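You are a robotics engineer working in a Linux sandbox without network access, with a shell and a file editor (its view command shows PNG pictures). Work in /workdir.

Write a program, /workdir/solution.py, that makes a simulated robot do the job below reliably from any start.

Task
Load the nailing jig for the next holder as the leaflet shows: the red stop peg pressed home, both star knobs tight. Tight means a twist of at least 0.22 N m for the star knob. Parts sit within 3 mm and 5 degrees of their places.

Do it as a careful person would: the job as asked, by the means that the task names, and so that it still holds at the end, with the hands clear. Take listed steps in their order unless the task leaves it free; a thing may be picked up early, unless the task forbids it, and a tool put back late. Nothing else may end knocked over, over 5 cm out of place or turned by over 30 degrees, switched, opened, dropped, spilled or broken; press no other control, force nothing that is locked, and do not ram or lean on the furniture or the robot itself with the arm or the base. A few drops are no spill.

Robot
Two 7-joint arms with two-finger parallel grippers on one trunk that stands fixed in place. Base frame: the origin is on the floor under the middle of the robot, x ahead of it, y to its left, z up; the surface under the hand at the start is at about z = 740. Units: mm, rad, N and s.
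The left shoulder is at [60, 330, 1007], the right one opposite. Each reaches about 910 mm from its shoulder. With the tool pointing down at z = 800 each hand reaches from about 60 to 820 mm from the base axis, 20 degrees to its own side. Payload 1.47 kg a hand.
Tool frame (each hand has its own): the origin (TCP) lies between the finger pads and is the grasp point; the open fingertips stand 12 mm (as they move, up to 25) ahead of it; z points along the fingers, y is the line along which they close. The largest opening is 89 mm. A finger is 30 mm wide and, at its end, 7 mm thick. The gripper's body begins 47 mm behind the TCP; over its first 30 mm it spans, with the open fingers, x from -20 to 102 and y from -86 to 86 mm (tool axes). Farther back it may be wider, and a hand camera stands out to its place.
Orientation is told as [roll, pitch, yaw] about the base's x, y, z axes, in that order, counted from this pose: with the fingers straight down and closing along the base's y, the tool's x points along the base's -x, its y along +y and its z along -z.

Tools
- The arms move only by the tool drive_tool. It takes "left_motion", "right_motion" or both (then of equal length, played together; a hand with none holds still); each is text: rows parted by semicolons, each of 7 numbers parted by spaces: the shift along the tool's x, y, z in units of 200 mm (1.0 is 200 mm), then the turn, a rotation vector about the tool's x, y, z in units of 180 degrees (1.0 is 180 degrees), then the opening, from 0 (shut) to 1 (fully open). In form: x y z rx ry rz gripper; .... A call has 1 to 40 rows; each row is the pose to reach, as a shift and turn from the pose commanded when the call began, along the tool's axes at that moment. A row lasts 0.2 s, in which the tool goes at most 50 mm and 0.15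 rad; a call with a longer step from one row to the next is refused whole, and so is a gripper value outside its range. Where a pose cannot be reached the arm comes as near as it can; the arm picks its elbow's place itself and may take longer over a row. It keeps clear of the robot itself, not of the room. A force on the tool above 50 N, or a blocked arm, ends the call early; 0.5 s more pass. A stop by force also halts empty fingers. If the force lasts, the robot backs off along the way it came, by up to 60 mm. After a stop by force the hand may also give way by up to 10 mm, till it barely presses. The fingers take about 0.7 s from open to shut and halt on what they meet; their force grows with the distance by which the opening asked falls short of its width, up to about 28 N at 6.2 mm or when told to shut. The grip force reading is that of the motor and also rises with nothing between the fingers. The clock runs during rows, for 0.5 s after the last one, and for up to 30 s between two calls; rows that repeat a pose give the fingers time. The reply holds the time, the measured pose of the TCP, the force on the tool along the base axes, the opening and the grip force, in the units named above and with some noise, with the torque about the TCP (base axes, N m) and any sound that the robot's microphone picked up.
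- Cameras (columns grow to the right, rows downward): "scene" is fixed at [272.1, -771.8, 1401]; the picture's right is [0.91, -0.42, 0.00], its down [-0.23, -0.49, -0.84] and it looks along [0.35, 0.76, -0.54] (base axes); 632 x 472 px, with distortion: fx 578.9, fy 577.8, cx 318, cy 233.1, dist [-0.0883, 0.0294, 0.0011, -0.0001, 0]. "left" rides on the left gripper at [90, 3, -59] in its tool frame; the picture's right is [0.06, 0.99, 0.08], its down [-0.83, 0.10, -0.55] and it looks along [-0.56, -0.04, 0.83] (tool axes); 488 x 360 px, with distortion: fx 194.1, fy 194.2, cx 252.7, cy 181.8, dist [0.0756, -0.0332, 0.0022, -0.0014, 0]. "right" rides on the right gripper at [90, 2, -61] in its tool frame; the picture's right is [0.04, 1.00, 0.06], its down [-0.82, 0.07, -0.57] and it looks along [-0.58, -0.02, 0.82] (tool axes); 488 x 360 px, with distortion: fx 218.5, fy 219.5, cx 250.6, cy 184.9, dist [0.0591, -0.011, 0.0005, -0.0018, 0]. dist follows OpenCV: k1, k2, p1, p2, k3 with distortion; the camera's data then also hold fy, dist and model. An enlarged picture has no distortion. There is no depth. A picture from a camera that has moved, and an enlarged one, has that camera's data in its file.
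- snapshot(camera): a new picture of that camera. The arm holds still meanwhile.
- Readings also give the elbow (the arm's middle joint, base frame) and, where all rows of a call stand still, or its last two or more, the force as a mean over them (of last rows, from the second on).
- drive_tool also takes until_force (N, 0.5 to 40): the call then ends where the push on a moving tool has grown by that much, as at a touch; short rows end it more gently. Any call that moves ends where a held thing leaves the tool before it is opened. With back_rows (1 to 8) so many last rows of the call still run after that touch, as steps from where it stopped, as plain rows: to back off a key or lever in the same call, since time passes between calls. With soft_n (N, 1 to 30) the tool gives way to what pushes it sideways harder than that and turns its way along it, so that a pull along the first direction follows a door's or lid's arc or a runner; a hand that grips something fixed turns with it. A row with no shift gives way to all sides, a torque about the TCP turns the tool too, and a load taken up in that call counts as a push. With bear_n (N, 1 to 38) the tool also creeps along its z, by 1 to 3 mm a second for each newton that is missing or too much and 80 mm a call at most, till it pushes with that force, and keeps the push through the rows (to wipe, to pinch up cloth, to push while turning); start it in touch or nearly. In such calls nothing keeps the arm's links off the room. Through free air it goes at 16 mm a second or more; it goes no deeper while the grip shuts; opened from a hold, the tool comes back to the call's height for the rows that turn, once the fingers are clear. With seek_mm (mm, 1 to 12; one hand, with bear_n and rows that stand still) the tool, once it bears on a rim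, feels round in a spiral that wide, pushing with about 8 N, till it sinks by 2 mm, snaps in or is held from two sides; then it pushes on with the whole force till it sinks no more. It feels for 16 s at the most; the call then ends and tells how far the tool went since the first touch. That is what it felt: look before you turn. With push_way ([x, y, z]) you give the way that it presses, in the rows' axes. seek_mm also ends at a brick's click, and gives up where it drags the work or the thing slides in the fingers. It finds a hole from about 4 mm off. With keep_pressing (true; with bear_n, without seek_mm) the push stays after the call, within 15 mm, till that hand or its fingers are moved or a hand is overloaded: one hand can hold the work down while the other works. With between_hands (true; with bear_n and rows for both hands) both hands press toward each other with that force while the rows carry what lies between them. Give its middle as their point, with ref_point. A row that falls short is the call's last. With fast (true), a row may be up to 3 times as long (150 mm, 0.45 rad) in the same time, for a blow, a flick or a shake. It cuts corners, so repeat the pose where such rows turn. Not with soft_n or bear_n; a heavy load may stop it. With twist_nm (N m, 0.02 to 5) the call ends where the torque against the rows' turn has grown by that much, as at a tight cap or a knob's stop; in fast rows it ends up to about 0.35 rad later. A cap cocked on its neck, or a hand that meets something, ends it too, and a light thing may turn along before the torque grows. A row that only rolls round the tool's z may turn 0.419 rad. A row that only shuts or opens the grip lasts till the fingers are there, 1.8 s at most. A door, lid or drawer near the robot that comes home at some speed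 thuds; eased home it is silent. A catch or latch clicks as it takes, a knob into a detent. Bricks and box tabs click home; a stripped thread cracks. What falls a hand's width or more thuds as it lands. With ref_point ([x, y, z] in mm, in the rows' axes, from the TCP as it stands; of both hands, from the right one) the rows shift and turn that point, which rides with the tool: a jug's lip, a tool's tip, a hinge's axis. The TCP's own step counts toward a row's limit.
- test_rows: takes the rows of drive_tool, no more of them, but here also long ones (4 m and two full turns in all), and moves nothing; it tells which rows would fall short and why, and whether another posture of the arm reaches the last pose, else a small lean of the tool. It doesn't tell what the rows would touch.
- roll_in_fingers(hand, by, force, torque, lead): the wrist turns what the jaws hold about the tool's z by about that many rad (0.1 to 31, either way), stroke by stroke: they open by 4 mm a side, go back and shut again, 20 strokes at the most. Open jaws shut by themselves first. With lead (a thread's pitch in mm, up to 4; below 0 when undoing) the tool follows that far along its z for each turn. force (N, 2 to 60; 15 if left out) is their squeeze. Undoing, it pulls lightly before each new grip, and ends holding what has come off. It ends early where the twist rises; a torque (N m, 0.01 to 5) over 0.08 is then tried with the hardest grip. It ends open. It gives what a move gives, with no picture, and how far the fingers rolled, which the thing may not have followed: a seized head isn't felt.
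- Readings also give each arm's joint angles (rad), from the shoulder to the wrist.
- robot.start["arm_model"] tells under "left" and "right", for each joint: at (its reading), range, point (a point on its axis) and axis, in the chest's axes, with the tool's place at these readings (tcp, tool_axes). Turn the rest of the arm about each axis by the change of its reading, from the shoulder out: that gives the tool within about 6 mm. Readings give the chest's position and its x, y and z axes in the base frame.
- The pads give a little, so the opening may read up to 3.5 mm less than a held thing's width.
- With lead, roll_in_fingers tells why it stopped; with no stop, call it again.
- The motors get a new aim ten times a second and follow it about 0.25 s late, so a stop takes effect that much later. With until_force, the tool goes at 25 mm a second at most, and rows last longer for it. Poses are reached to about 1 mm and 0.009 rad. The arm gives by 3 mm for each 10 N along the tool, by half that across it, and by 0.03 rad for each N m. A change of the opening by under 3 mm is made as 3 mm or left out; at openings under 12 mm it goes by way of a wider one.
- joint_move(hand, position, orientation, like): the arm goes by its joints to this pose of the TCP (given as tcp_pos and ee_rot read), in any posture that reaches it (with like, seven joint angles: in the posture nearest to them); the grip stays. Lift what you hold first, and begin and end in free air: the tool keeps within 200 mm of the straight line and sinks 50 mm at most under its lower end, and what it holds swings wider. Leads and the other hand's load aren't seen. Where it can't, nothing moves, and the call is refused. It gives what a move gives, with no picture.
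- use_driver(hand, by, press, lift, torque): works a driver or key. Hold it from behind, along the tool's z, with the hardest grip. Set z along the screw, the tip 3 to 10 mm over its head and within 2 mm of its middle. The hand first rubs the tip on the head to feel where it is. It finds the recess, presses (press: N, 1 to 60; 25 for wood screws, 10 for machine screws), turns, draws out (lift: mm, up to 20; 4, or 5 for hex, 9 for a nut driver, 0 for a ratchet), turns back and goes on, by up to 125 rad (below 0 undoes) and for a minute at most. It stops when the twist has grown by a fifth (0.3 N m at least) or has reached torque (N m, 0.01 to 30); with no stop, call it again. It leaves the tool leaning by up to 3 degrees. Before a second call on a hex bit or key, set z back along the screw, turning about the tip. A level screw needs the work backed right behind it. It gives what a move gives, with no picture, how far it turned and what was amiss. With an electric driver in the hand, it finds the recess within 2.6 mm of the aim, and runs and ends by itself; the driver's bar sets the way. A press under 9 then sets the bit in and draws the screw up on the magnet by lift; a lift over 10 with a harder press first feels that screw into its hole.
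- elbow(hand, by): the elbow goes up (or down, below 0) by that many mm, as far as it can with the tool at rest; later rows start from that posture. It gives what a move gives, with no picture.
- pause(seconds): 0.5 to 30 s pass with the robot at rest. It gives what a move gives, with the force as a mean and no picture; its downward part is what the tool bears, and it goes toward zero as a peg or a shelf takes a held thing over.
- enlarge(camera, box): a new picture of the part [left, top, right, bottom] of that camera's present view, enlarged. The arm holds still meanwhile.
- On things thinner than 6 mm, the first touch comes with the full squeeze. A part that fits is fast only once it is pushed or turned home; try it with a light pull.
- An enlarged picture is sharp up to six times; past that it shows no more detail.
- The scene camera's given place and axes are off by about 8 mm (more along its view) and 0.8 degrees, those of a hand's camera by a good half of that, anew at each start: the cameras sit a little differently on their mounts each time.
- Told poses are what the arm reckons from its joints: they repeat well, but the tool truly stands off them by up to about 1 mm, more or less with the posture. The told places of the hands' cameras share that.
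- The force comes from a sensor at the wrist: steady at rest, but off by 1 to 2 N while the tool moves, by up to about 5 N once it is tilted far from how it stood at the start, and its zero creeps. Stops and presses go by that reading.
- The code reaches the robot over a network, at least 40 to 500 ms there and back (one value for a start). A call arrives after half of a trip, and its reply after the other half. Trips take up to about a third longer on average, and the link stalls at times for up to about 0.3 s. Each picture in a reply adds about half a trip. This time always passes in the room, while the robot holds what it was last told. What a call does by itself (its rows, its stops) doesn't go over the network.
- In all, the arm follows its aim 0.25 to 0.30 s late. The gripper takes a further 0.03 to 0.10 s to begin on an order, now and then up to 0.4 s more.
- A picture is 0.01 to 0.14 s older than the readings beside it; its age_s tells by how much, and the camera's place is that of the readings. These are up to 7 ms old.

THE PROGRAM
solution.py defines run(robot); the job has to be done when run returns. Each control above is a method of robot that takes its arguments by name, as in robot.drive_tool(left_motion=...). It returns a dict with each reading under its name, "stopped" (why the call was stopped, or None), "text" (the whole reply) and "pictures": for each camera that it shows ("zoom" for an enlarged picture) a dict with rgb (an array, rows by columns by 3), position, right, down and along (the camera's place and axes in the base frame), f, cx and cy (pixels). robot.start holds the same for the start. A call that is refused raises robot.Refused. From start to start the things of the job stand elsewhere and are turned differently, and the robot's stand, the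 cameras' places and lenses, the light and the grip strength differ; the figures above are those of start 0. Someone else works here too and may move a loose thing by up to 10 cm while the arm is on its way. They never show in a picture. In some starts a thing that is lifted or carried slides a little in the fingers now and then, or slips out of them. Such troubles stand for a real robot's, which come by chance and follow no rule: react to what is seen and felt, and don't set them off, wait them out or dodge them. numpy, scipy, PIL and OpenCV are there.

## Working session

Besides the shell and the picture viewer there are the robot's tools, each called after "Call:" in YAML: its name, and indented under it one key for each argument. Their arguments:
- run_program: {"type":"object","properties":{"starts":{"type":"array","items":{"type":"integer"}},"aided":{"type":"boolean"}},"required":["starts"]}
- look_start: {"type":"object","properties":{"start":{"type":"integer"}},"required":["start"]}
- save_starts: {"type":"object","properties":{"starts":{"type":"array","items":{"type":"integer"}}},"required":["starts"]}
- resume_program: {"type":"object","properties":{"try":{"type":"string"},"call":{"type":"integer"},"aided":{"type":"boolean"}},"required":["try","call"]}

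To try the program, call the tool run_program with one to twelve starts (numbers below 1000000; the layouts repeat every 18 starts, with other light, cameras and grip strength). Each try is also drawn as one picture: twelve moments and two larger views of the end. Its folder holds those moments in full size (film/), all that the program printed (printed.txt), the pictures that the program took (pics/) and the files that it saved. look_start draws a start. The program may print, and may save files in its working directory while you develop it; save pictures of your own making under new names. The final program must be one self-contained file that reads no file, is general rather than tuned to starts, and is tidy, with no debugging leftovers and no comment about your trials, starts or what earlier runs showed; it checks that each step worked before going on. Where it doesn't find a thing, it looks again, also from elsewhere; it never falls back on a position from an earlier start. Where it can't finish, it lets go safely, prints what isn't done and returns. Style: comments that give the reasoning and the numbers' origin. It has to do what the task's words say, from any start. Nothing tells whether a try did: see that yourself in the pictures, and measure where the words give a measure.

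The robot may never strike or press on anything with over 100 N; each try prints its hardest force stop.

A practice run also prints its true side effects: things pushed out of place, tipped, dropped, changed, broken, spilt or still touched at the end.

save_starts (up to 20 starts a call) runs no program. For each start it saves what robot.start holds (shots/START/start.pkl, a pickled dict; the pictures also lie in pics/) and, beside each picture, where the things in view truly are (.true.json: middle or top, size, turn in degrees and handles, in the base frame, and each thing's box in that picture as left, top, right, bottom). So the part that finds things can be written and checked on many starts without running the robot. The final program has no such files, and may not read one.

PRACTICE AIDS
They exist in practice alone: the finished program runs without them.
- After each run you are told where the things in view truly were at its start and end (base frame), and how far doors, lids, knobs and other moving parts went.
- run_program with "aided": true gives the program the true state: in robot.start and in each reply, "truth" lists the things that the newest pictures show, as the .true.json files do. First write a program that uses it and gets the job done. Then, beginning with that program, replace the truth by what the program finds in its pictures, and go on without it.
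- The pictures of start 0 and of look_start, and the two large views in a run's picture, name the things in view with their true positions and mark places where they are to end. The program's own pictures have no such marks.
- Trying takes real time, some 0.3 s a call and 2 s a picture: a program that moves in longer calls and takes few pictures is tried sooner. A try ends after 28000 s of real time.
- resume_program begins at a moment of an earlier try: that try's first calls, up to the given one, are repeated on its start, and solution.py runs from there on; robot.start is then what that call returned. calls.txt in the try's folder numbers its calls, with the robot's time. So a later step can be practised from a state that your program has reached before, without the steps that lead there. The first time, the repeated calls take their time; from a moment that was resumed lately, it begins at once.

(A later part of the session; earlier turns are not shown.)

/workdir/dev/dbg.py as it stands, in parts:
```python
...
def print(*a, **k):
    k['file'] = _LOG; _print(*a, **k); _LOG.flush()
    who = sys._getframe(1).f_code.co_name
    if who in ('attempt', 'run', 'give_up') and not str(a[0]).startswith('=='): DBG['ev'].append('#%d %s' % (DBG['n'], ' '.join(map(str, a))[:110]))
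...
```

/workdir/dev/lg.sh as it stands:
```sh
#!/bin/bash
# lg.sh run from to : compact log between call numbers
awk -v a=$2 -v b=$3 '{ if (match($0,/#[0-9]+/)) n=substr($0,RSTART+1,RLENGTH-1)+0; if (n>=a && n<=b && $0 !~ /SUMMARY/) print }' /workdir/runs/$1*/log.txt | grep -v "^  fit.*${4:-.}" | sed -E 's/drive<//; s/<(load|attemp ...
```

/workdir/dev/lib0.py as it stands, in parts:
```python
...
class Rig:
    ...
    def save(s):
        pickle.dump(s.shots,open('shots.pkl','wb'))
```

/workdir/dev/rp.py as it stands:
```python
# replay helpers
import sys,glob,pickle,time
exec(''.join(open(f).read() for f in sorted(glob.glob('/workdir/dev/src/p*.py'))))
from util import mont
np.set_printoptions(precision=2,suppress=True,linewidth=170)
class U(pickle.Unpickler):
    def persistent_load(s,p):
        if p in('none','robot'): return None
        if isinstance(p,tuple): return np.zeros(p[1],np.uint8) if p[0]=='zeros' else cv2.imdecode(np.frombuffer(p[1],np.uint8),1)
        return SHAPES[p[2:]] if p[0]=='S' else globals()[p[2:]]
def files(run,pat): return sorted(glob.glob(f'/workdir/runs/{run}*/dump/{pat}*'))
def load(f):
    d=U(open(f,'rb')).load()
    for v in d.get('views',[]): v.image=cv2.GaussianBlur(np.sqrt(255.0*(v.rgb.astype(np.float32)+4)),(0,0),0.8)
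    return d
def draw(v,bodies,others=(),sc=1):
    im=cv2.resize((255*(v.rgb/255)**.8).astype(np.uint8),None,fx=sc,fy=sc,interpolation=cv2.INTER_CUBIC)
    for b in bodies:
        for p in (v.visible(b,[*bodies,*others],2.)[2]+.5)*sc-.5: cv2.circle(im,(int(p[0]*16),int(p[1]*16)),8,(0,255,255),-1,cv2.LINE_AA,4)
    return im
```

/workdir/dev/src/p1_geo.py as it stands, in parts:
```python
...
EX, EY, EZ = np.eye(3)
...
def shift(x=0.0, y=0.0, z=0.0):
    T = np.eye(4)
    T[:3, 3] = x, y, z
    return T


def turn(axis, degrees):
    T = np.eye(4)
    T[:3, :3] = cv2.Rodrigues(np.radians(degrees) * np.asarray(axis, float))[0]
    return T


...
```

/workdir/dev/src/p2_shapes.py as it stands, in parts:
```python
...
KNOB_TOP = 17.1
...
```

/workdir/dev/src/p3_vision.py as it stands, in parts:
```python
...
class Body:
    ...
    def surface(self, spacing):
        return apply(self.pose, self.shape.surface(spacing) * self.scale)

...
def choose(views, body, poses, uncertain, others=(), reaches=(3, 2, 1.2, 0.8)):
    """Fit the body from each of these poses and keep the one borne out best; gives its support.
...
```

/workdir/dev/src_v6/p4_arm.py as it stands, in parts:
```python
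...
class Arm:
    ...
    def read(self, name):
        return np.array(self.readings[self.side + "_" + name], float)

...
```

View /workdir/dev/a.png

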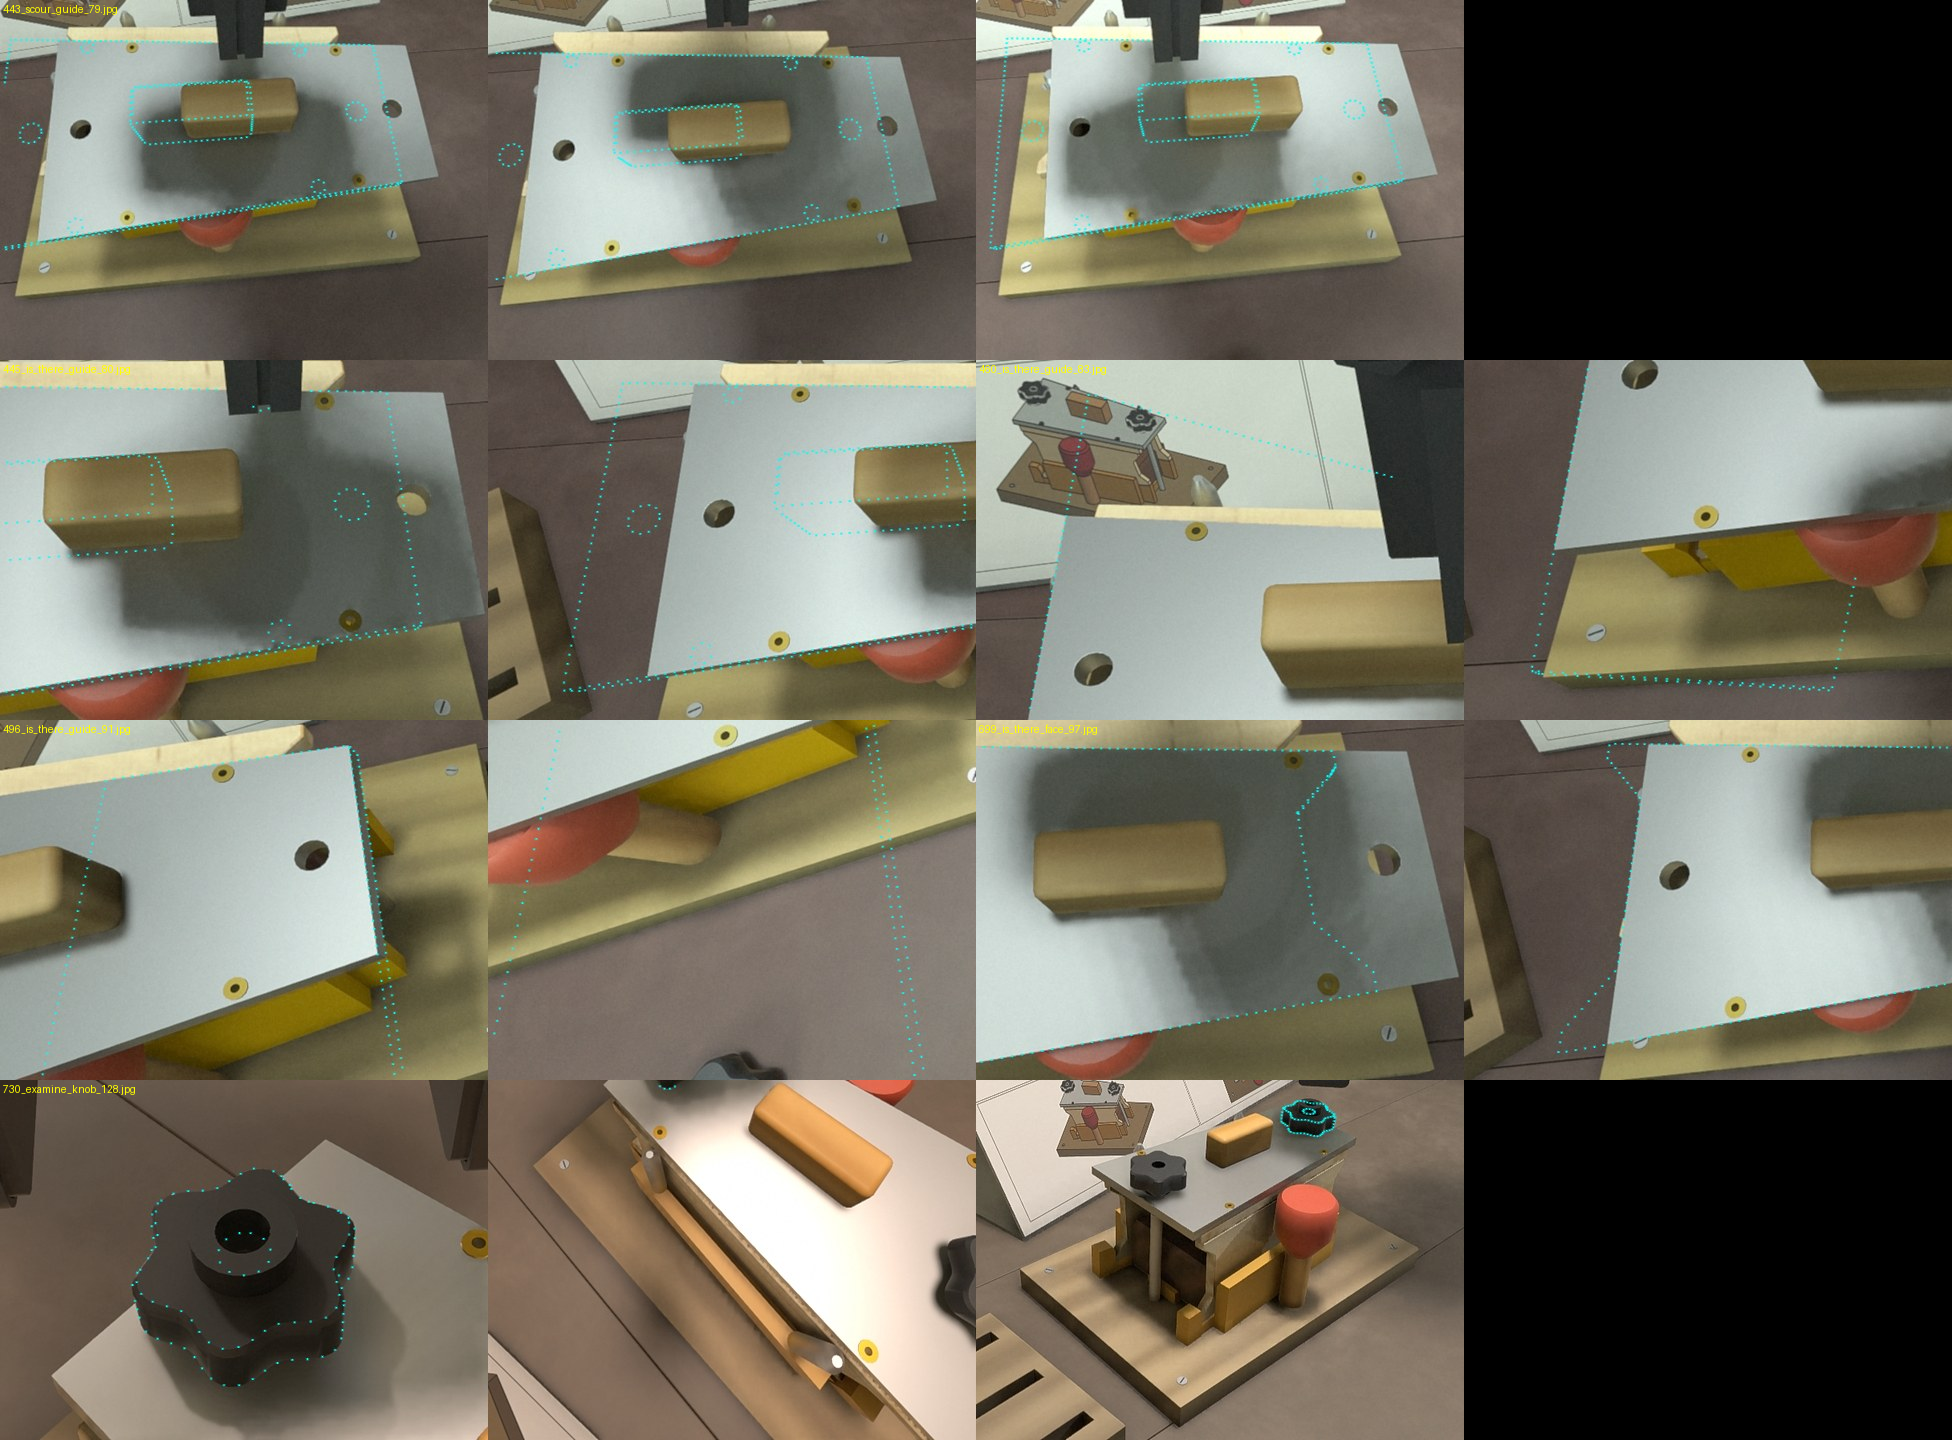

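```bash
cd /workdir/dev; cat > t_knob.py <<'E'
exec(open('rp.py').read())
from PIL import Image
ims=[]
for run,p in [('031_start44',x) for x in ('684','685','693','695','705')]+[('031_start44','033'),('031_start44','034'),('031_start44','035'),('031_start44','036')]:
  for f in files(run,p+'*knob'):
    d=load(f); V,b,O=d['views'],d['body'],d['others']; R=b.shape.rivals; b.shape.rivals=R[:5]
    out=[]
    for flip in (np.eye(4),shift(0,0,KNOB_TOP*b.scale)@turn(EX,180),shift(0,0,(KNOB_TOP+6.9)*b.scale)@turn(EX,180)):
        s=choose(V,b,[q@flip for q in d['poses']],d['uncertain'],O); out.append('%.2f z%.1f'%(s,b.surface(3.)[:,2].min()))
        if len(ims)<15: ims.append(draw(V[0],[b],O)[40:320,60:440])
    b.shape.rivals=R
    print(f[-22:],out)
Image.fromarray(np.concatenate([np.concatenate(ims[i:i+3],0) for i in range(0,len(ims),3)],1)).save('a.png')
E
python t_knob.py
```

```text
ump/684_sight_knob.pkl ['0.69 z746.3', '0.53 z749.6', '0.46 z752.7']
ump/685_sight_knob.pkl ['0.65 z747.8', '0.58 z746.4', '0.35 z754.2']
ump/693_sight_knob.pkl ['0.75 z744.1', '0.65 z746.6', '0.52 z750.6']
ump/695_sight_knob.pkl ['0.71 z743.4', '0.55 z745.9', '0.59 z749.9']
p/705_measure_knob.pkl ['0.64 z14.6', '0.21 z13.5', '0.51 z8.6']
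ump/035_sight_knob.pkl ['0.21 z746.9', '0.18 z747.0', '0.16 z755.1']
ump/036_sight_knob.pkl ['0.14 z750.3', '0.12 z748.6', '0.11 z755.1']
```

View /workdir/dev/a.png

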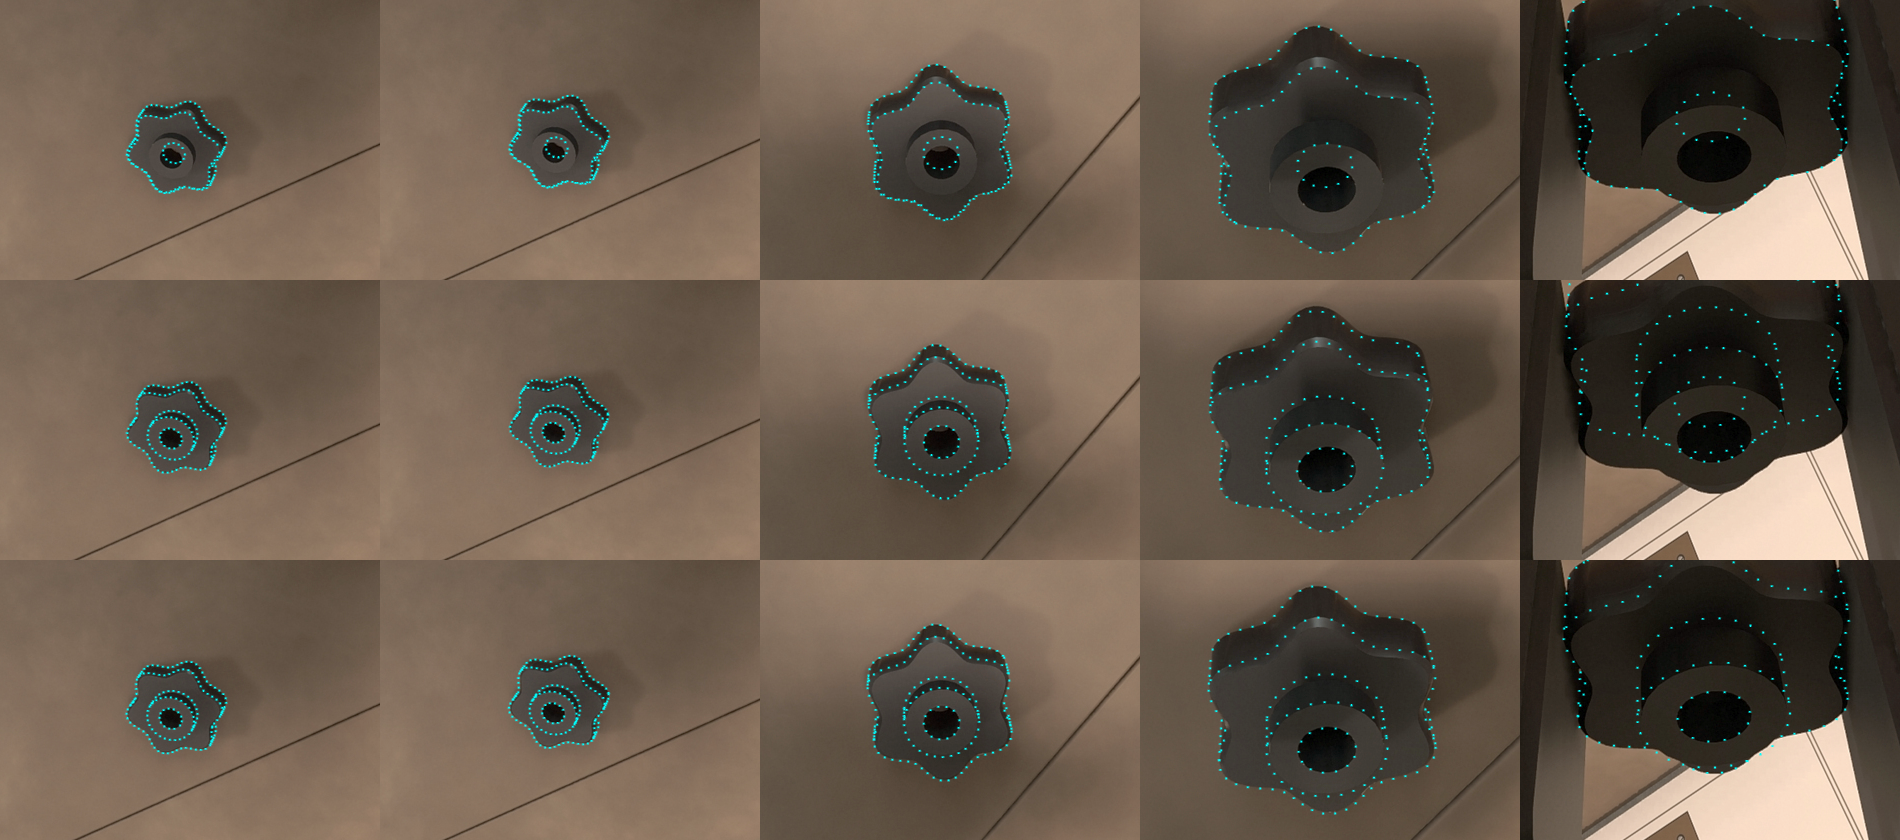

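```bash
cd /workdir/dev; W=160 ./lg.sh 031_start57 490 720 | grep -v "go<scour\|<park\|tighten\|visit<scour" | cut -c1-170; echo; W=160 ./lg.sh 031_start45 430 630 | grep -v "go<scour\|<park\|tighten\|visit<scour" | grep "see\|WAY\|Could" | cut -c1-170;  grep -h "is_there knob 0.[4-9]" /workdir/runs/031_start5[16]/log.txt | cut -c1-150
```

```text
 #490 t826 l go<travel<visit [440.9 -22.7 896.2] yaw -75.8 tilt 0.4 F [-0.4 -0.2 -0.8] op 34.0 
 #491 t828 l swing<travel<visit<lower [654.7 92.9 895.5] yaw -88.8 tilt 0.5 F [-0.6 -0.1 -0.9] op 34.0 
 #492 t830 l go<_dmeasure<lower [632.9 130.1 895.3] yaw -88.8 tilt 0.5 F [-0.5 -0.2 -0.9] op 34.0 
 #493 t832 l open_to<_dmeasure<lower [632.5 130.1 896.3] yaw -88.8 tilt 0.5 F [-0.5 -0.1 -0.7] op 37.5 heard: thud
 #494 RAISED drive_tool None [632.5 130.1 896.3] it has slipped out of the fingers
Could not seat the left knob: it has slipped out of the fingers.
 #495 t835 l recover<run [632.5 130.1 896.3] yaw -88.8 tilt 0.5 F [-0.3 -0.1 -0.7] op 0.0 {'seconds': 1.5} 
 #496 t838 l go<recover [633. 130.5 945.8] yaw -88.8 tilt 0.4 F [-0.6 -0.3 -0.6] op 0.0 uf10 
== step 8 seat the left knob call #496 cpu 160
 see #507 scour knob 0.38 at [595.3 256.5 753.3] yaw 60.0 moved [106.57 -42.21 -30.33] [76.44 -31.92 37.32] 
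 see #508 is_there knob 0.30 at [580.1 258.5 750.2] yaw 22.5 moved [-0.17 -0.54 15.58] [-176.43 -31.16 -0.76] 
 see #519 scour knob 0.30 at [648.7 -103.6 752.8] yaw 54.8 moved [-58.86 -19.13 9.45] [11.25 4.52 -85.99] 
 see #520 is_there knob 0.03 at [649.1 -103.6 753.1] yaw 54.7 moved [0.26 -0.34 0.26] [0.04 -0.08 -0.1] 
 see #532 is_there knob 0.15 at [591.4 381.3 761.8] yaw 0.2 moved [-0.86 0.71 0.43] [0.04 0.11 0.02] 
 #534 t915 r swing<travel<visit<survey [540.2 -120.2 1060.2] yaw -19.9 tilt 0.3 F [-0.2 0.9 -0.2] op 40.8 
 see #536 sight knob 0.07 at [430.1 -430.7 732.3] yaw 10.7 moved [0.43 0.43 -0.03] [-0.01 -0. 0.18] 
 see #537 sight knob 0.11 at [400.7 -272.1 732.4] yaw 0.2 moved [-0.02 -0.27 0.02] [-0.02 -0. -0.25] 
 see #538 sight knob 0.09 at [399.4 -415.3 732.3] yaw 30.5 moved [0.18 -0.17 -0.] [0.02 0.02 0.27] 
 see #539 sight knob 0.11 at [397.3 -305.2 732.4] yaw 30.8 moved [0.38 -0.05 -0.01] [0. -0.01 0.17] 
 #541 t932 l swing<travel<visit<survey [540.3 120.4 1060.3] yaw 20.0 tilt 0.2 F [-0.6 0.1 -0.9] op 0.0 
 see #543 sight knob 0.11 at [374.4 142.1 732.3] yaw 71.3 moved [-1.38 5.65 -0.] [0.01 -0.01 -0.29] 
 see #544 sight knob 0.14 at [816.6 -75.8 733.9] yaw 79.9 moved [-0.15 0.33 1.64] [0.01 -0.03 39.59] 
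 see #545 sight knob 0.11 at [391.2 211. 732.4] yaw 0.1 moved [0.27 0.65 0.01] [-0.02 0. -0.05] 
 see #546 sight knob 0.09 at [376. 141.5 732.4] yaw -0.3 moved [-0.09 0.19 0.] [0. 0. -0.18] 
 see #579 scour knob 0.31 at [508.5 119. 743.] yaw -138.2 moved [508.49 119.01 743.01] [-10.88 85.61 -104.38] 
 see #580 is_there knob 0.16 at [505.1 115.3 737.2] yaw -134.9 moved [6.68 3.74 -0.78] [-0.07 0.39 10.] 
 see #626 scour knob 0.74 at [594.5 261.4 747.8] yaw 128.9 moved [594.5 261.38 747.76] [-40.92 -121.35 14.59] 
 see #627 is_there knob 0.49 at [594.2 261.4 747.6] yaw 128.8 moved [0.04 -0.08 0.35] [0.01 0.11 0.01] 
 see #627 scour knob 0.66 at [648.4 296.1 747.2] yaw -93.2 moved [-5.36 50.07 -40.1] [-6.39 9.43 -126.94] 
 see #628 is_there knob 0.54 at [642. 292. 745.] yaw -93.4 moved [4.67 1.25 6.28] [-0.05 -0.2 0.03] 
 see #640 scour knob 0.32 at [392.3 13.8 763.3] yaw 94.0 moved [-31.5 50.34 11.3] [-103.53 -122.68 50.94] 
 see #641 is_there knob 0.41 at [386.8 21.1 760.3] yaw 98.6 moved [6.12 -4.6 -5.64] [-0.55 0.53 19.98] 
 see #641 scour knob 0.42 at [389.9 -187.2 764.6] yaw -93.5 moved [-155.28 138.89 -0.77] [-0.28 0.63 113.53] 
 see #642 is_there knob 0.57 at [390.3 -187.8 765.] yaw -93.3 moved [0.67 -0.08 0.44] [-0.11 -0.18 -0.02] 
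 #643 t1111 r swing<travel<visit<review [635.9 24. 932.] yaw -9.8 tilt 0.2 F [-0.2 0.5 -0.2] op 40.8 
 see #647 examine guide 0.74 at [656.8 24.7 828.3] yaw -88.6 moved [-0.33 -0.2 -0.01] [-0.06 0.19 0.08] 
 EXAMINE #647 nail guide (array([-1. , -0.98, 0.08]), '0.1')
 WAY straight None cpu 56.9
 WAY straight None cpu 0.0
 WAY roundabout ('right', 'cost 0.0', 'w 33.9 op 57.9', 'tips', array([0., 0., 4.]), 'tilt 0 yaw -30') cpu 20.8
 WAY roundabout None cpu 0.0
 #648 t1145 r swing<travel<pick<fetch [597.6 -177.3 891.] yaw -30.1 tilt 0.3 F [0.1 0.5 -0.1] op 40.8 
 #649 t1147 r open_to<pick<fetch [596.9 -178. 891.1] yaw -30.1 tilt 0.3 F [0. 0.3 -0.5] op 57.5 
 see #650 sight knob 0.70 at [597.3 -179.2 733.5] yaw 29.5 moved [-0.94 -0.9 -0.07] [-0.03 0.01 -0.34] 
 #651 t1152 r go<take<pick [596.9 -178.8 796.3] yaw -30.6 tilt 0.2 F [-0.1 0.4 -0.2] op 57.5 uf5 
 see #652 sight knob 0.77 at [597.6 -179.8 733.6] yaw 29.3 moved [-0.07 -0.69 0.14] [0.11 0.14 -0.28] 
 #653 t1154 r go<take<pick [598.1 -180.2 792.6] yaw -30.6 tilt 0.3 F [0.1 0.5 -0.2] op 57.5 uf5 
 #654 t1157 r feel<take<pick [597.5 -180.5 761.6] yaw -30.6 tilt 0.2 F [0.2 0.2 -0.3] op 57.5 uf5 
 #655 t1159 r open_to<take<pick [597.5 -180.5 761.8] yaw -30.6 tilt 0.2 F [0.1 0.3 -0.2] op 34.0 
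 #656 t1162 r go<pick<fetch [598. -180.1 802.2] yaw -30.6 tilt 0.2 F [0. 0.4 -0.6] op 34.0 uf35 
 WAY placing None cpu 0.2
 WAY passing None cpu 3.6
 #657 t1167 r go<travel<visit [597.2 -179.9 895.8] yaw -30.6 tilt 0.2 F [0.1 0. -0.8] op 34.0 
 #658 t1172 r go<put_down [597.4 -179.8 801.8] yaw -30.6 tilt 0.2 F [0.1 -0.1 -0.1] op 34.0 uf4 
 #659 t1179 r feel<put_down [598.3 -179.5 761.7] yaw -30.6 tilt 0.2 F [0.1 0.2 -0.2] op 34.0 uf4 r31 TOUCH
 #660 t1180 r open_to<release<put_down [598.1 -180.3 761.7] yaw -30.6 tilt 0.2 F [0.3 0. -0.3] op 57.5 
 #661 t1182 r go<release<put_down [598.4 -179.7 801.8] yaw -30.6 tilt 0.2 F [-0.1 0.3 -0.3] op 57.5 
Could not seat the left knob: as it was held it could not be seated.
 #662 t1184 l recover<run [449.8 250. 1069.9] yaw -45.1 tilt 28.2 F [-1.3 0. -1.6] op 0.0 {'seconds': 1.5} 
 #663 t1187 r go<recover [598.2 -179.6 851.7] yaw -30.6 tilt 0.1 F [0.1 0. -0.2] op 57.5 uf10 
== step 8 seat the left knob call #663 cpu 344
 #664 t1188 r go<travel<visit [597.7 -179.1 888.9] yaw -30.6 tilt 0.1 F [0.2 0.2 -0.4] op 57.5 
 see #675 scour knob 0.46 at [599.2 -180.3 734.3] yaw 27.2 moved [122.77 68.23 3.94] [-10.34 0.45 -33.37] 
 see #676 is_there knob 0.48 at [601. -180. 730.8] yaw 27.3 moved [1.45 0.11 -3.66] [0.45 -0.3 0.08] 
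 WAY straight None cpu 0.0
 WAY straight ('left', 'cost 2.8', 'w 33.9 op 57.9', 'tips', array([0. , 0. , 9.5]), 'tilt 11 yaw -93') cpu 0.2
 #678 t1216 l swing<travel<pick<fetch [590.8 -172.2 893.4] yaw -93.4 tilt 10.9 F [-1.1 0.2 -1.1] op 0.0 
 #679 t1218 l open_to<pick<fetch [591.6 -171.7 892.9] yaw -93.4 tilt 10.7 F [-0.8 0. -1.3] op 58.1 
 see #680 sight knob 0.42 at [599.3 -181. 731.5] yaw 28.3 moved [-1.86 -0.23 0.83] [0.06 0.23 1.05] 
 #681 t1223 l go<take<pick [589.6 -172.1 799.2] yaw -92.4 tilt 10.8 F [-0.7 0.1 -1.] op 58.1 uf5 
 see #682 sight knob 0.37 at [598.5 -181. 733.8] yaw 28.5 moved [-0.61 -0.12 2.38] [-0.05 0.34 0.26] 
 #683 t1225 l go<take<pick [590.6 -173.1 796.7] yaw -92.4 tilt 10.4 F [-0.9 0.1 -1.3] op 58.1 uf5 
 #684 t1228 l feel<take<pick [593.7 -176.3 767.1] yaw -92.4 tilt 10.3 F [-0.6 0. -1.4] op 58.1 uf5 
 #685 t1230 l open_to<take<pick [593.7 -176.4 767.3] yaw -92.4 tilt 10.3 F [-0.7 0. -1.4] op 34.8 
 #686 t1232 l go<pick<fetch [594.1 -176.5 807.2] yaw -92.4 tilt 10.3 F [-0.8 0.1 -1.2] op 34.8 uf35 
 WAY placing ('left', 'cost 2.8', 'w 33.9 op 57.9', 'tips', array([0. , 0. , 9.5]), 'tilt 0 yaw -89') cpu 0.0
 #687 t1234 l go<travel<visit [593.3 -176.4 902.9] yaw -92.4 tilt 10.3 F [-0.7 -0.1 -1.5] op 34.8 
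 #688 t1236 l swing<travel<visit<lower [656.4 92.2 900.9] yaw -88.6 tilt 0.3 F [-0.8 0.1 -1.3] op 34.8 
 see #692 measure knob 0.36 at [656.7 91.8 867.8] yaw 41.5 moved [0.44 -0.12 1.06] [0.26 0.16 9.89] 
 #693 t1242 l go<lower [655.1 94.5 881.2] yaw -98.7 tilt 0.3 F [-0.6 0.3 -1.2] op 34.8 uf4 
 see #697 measure knob 0.47 at [654.8 96.2 848.4] yaw 81.4 moved [0.37 2.01 0.24] [6.1 -3.93 50.23] 
 #698 t1249 l go<lower [655.8 97.1 881.1] yaw -149.3 tilt 6.9 F [-0.4 0.2 -1.3] op 34.8 uf4 
 #699 t1251 l feel<lower [655.8 97. 876.6] yaw -149.2 tilt 6.9 F [-0.6 0.3 -0.1] op 34.8 uf4 r7 TOUCH
 #700 t1257 l engage<lower [653.8 93.3 874.2] yaw -5.4 tilt 7.1 F [-3.7 2.6 5.1] op 34.3 {'bear_n': 5} 
 #701 t1260 l feel<engage<lower [653.9 93.3 874.2] yaw -5.4 tilt 7.1 F [0.1 2.4 -0.9] op 34.3 uf9 r10 TOUCH
 #702 t1261 l go<engage<lower [653.6 93.3 874.2] yaw -5.4 tilt 7.5 F [2.6 1.3 -1.2] op 34.3 
 #703 t1263 l open_to<release [653.2 92.2 874.3] yaw -5.4 tilt 7.1 F [-0.6 0. -0.9] op 58.1 
 #704 t1265 l go<release [648.6 89.5 914.3] yaw -5.5 tilt 7.1 F [-0.6 0. -0.9] op 58.1 
 see #716 examine knob 0.71 at [654.7 94.5 835.4] yaw -135.0 moved [1.01 0.65 -6.34] [0.03 -0.66 49.74] 
 EXAMINE #716 left knob (array([0.06, -0.23, -0.18]), '0.4')
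== step 10 seat the right knob call #716 cpu 362
 WAY straight None cpu 0.0
 WAY roundabout None cpu 0.0
Could not seat the right knob: no hand can get at it as it lies.
 #717 t1398 l recover<run [655.7 94.6 906.3] yaw 149.8 tilt 0.4 F [-0.1 -0.1 -1.] op 48.1 {'seconds': 1.5} 
 #718 t1400 l go<recover [655.4 93.7 956.6] yaw 149.8 tilt 0.4 F [-0.1 0.1 -1.1] op 48.1 uf10 
== step 10 seat the right knob call #718 cpu 362

Could not seat the left knob: it has slipped out of the fingers.
 see #445 scour knob 0.31 at [750.5 217.7 766.7] yaw -7.7 moved [750.55 217.74 766.65] [-113.9 15.14 6.99] 
 see #446 is_there knob 0.23 at [752.8 221.1 762.5] yaw -7.7 moved [2.6 1.78 4.89] [-0.07 -0.09 0.31] 
 see #446 scour knob 0.38 at [606.7 97.9 762.3] yaw 150.7 moved [-125.34 85.35 -116.35] [-44.51 -139.73 -56.19] 
 see #447 is_there knob 0.21 at [608.2 94.1 764.2] yaw 127.0 moved [-3.63 -1.38 2.19] [0.81 -0.29 40.01] 
 see #458 scour knob 0.76 at [723.7 247.4 749.] yaw -171.9 moved [30.15 -51.72 -12.27] [53.31 -11.51 95.15] 
 see #459 is_there knob 0.37 at [725.5 245.7 749.6] yaw -172.1 moved [-1.1 2.22 -0.17] [-0.66 -0.31 0.04] 
 see #470 scour knob 0.45 at [768.5 230.7 767.4] yaw 76.5 moved [768.51 230.67 767.44] [-93.21 -82.9 31.6] 
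 see #471 is_there knob 0.49 at [768.4 231.4 768.1] yaw 77.4 moved [0.77 -0.55 -0.07] [-0.27 -0.44 -0.83] 
 see #477 examine guide 0.81 at [647.8 -60.7 844.8] yaw -96.0 moved [-0.07 -0.02 -0.07] [-0. 0.06 0.06] 
 WAY straight ('right', 'cost 0.4', 'w 36.3 op 52.3', 'tips', array([0., 0., 4.]), 'tilt 0 yaw 44') cpu 0.2
 WAY straight None cpu 0.0
 see #480 sight knob 0.79 at [516. -120.6 742.1] yaw 44.7 moved [0.94 0.7 0.3] [-0.07 0.04 0.31] 
 see #482 sight knob 0.78 at [516.1 -120.6 742.8] yaw 44.6 moved [0.12 -0.09 0.64] [-0. -0.09 -0.11] 
 WAY placing ('right', 'cost 0.4', 'w 36.3 op 60.3', 'tips', array([0., 0., 4.]), 'tilt 0 yaw -36') cpu 0.0
 see #492 measure knob 0.65 at [655.4 12.5 878.3] yaw -35.5 moved [-1.24 -0.12 0.93] [-0.13 1.08 0.17] 
 see #497 measure knob 0.60 at [656.5 11.9 864.6] yaw -35.6 moved [0.18 -0.02 -0.18] [-0.07 -0.07 0.01] 
 see #518 examine knob 0.70 at [655.1 13.2 851.8] yaw 102.6 moved [-0.94 -0.9 -4.99] [0.1 0.27 49.97] 
 WAY straight None cpu 0.0
 WAY roundabout None cpu 0.1
Could not seat the right knob: no hand can get at it as it lies.
 see #542 scour knob 0.30 at [764.9 230. 766.9] yaw 20.5 moved [764.94 230.02 766.87] [-143.59 -13.59 45.38] 
 see #543 is_there knob 0.31 at [764.8 230.7 766.5] yaw -41.7 moved [0.25 -0.35 0.62] [0.61 -0.15 50.57] 
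 see #554 scour knob 0.32 at [762. 229.3 769.3] yaw 71.6 moved [762.01 229.33 769.34] [-114.99 -90.06 5.31] 
 see #555 is_there knob 0.32 at [762.4 230. 769.5] yaw 71.8 moved [0.81 0.19 -0.05] [-0.16 -0.04 -0.26] 
 see #555 scour knob 0.34 at [694.2 202.7 752.] yaw 82.0 moved [-50.33 -47.4 30.52] [-141.85 21.07 3.18] 
 see #556 is_there knob 0.26 at [694.9 202.3 752.1] yaw 105.4 moved [-0.21 -0.11 0.73] [0.05 -0.29 30.02] 
 see #556 scour knob 0.32 at [726.2 232.5 761.9] yaw 71.0 moved [19.86 -34.79 19.69] [-153.03 64.48 -13.59] 
 see #557 is_there knob 0.39 at [725.5 227.7 756.8] yaw 71.1 moved [-6.04 3.59 -0.42] [0.06 -0.14 -0.] 
 see #561 sight knob 0.13 at [816.5 -237.1 762.5] yaw 79.8 moved [0.94 4.61 19.18] [-173.75 -47.03 -0.02] 
 see #562 sight knob 0.18 at [833.3 -139.3 762.6] yaw 29.6 moved [1.93 -0.46 -1.7] [0.06 -0.03 0.38] 
 see #563 sight knob 0.14 at [833. -177.1 741.7] yaw 92.8 moved [3.41 0.73 -1.67] [-0.02 -0. 50.84] 
 see #567 sight knob 0.17 at [760.1 420.4 743.5] yaw 102.8 moved [-0.01 -1.22 0.02] [-0.02 -0.06 50.57] 
 see #568 sight knob 0.22 at [761.1 235.1 759.] yaw 115.2 moved [-6.63 -2.89 15.78] [162.68 76.96 -0.02] 
 see #569 sight knob 0.23 at [760.9 238.3 760.8] yaw 16.2 moved [0.18 0.29 -0.03] [-0.03 -0.03 19.62] 
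 see #580 scour knob 0.42 at [768.2 230.3 767.8] yaw 75.0 moved [768.21 230.26 767.76] [-95.57 -80.78 33.21] 
 see #581 is_there knob 0.45 at [768.1 230.5 767.8] yaw 75.3 moved [0.24 -0.06 0.16] [-0.32 -0.54 0.22] 
 see #581 scour knob 0.54 at [705.2 225.1 754.7] yaw -112.6 moved [-23.08 -24.24 55.07] [9.98 -164.35 -54.82] 
 see #582 is_there knob 0.54 at [704.2 222.7 752.9] yaw -119.5 moved [2.75 1.57 0.07] [0.06 0.16 50.07] 
 see #593 scour knob 0.58 at [769.3 230.7 766.1] yaw -98.6 moved [769.29 230.7 766.13] [100.73 -95.76 -74.65] 
 see #594 is_there knob 0.56 at [769.7 231.3 766.] yaw -103.8 moved [-0.61 -0.48 -0.12] [-0.32 -0.04 9.56] 
 WAY straight None cpu 0.0
 WAY roundabout None cpu 0.1
Could not seat the right knob: no hand can get at it as it lies.
 see #607 scour knob 0.32 at [762.8 230. 768.8] yaw 132.2 moved [762.77 229.99 768.77] [-59.29 -135.57 -15.78] 
 see #608 is_there knob 0.33 at [763.9 231. 766.5] yaw 77.8 moved [-1.24 1.61 1.85] [0.03 -0.31 50.22] 
 see #608 scour knob 0.38 at [702.3 154.6 761.4] yaw 25.8 moved [-84.57 -50.2 -0.64] [23.29 -22.8 79.2] 
 see #609 is_there knob 0.31 at [701.4 149.9 757.4] yaw 25.7 moved [1.11 5.96 1.25] [-0.02 0.06 0.] 
 see #609 scour knob 0.31 at [716.8 201.5 757.4] yaw 12.1 moved [24.25 -47.84 4.23] [-56.55 60.81 8.35] 
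 see #610 is_there knob 0.10 at [713.6 200.8 762.2] yaw 12.1 moved [-2.45 2.56 -4.67] [0.02 -0. 0.] 
 see #621 scour knob 0.30 at [764.9 229.3 764.9] yaw -132.0 moved [764.85 229.26 764.92] [29.18 -113.72 -61.16] 
 see #622 is_there knob 0.27 at [763.1 225.9 771.1] yaw 179.1 moved [6.14 3.2 -2.26] [-0.11 0.03 49.97] 
 see #622 scour knob 0.60 at [688.1 109.7 758.] yaw 68.1 moved [14.18 -138.1 6.1] [-9.18 -26.46 93.85] 
 see #623 is_there knob 0.34 at [687.6 110. 757.9] yaw 68.1 moved [0.13 -0.29 0.45] [-0.05 -0.06 -0.02] 
 see #623 scour knob 0.41 at [695.8 152.7 761.7] yaw -130.5 moved [42.66 -8.38 3.72] [17.38 31.76 -118.51] 
 see #624 is_there knob 0.50 at [695.9 155.4 764.4] yaw -127.7 moved [1.11 3.67 0.29] [-0.77 1.66 -0.] 
 WAY straight None cpu 0.0
 WAY roundabout None cpu 0.0
Could not seat the right knob: no hand can get at it as it lies.
  see #616 is_there knob 0.68 at [650.5 137.2 751. ] yaw 91.5 moved [ 0.41 -0.08 -1.11] [-1.5  -0.69 -0.63] ov/616_is_there_knob_110.jpg
  see #404 is_there knob 0.64 at [589.6 279.2 766.1] yaw 118.3 moved [0.02 0.19 0.23] [0.65 0.27 0.36] ov/404_is_there_knob_82.jpg
  see #482 is_there knob 0.75 at [ 652.5 -106.3  761.4] yaw 148.4 moved [-0.46  0.27  0.46] [ 0.95  1.6  -0.5 ] ov/482_is_there_knob_92.jpg
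```

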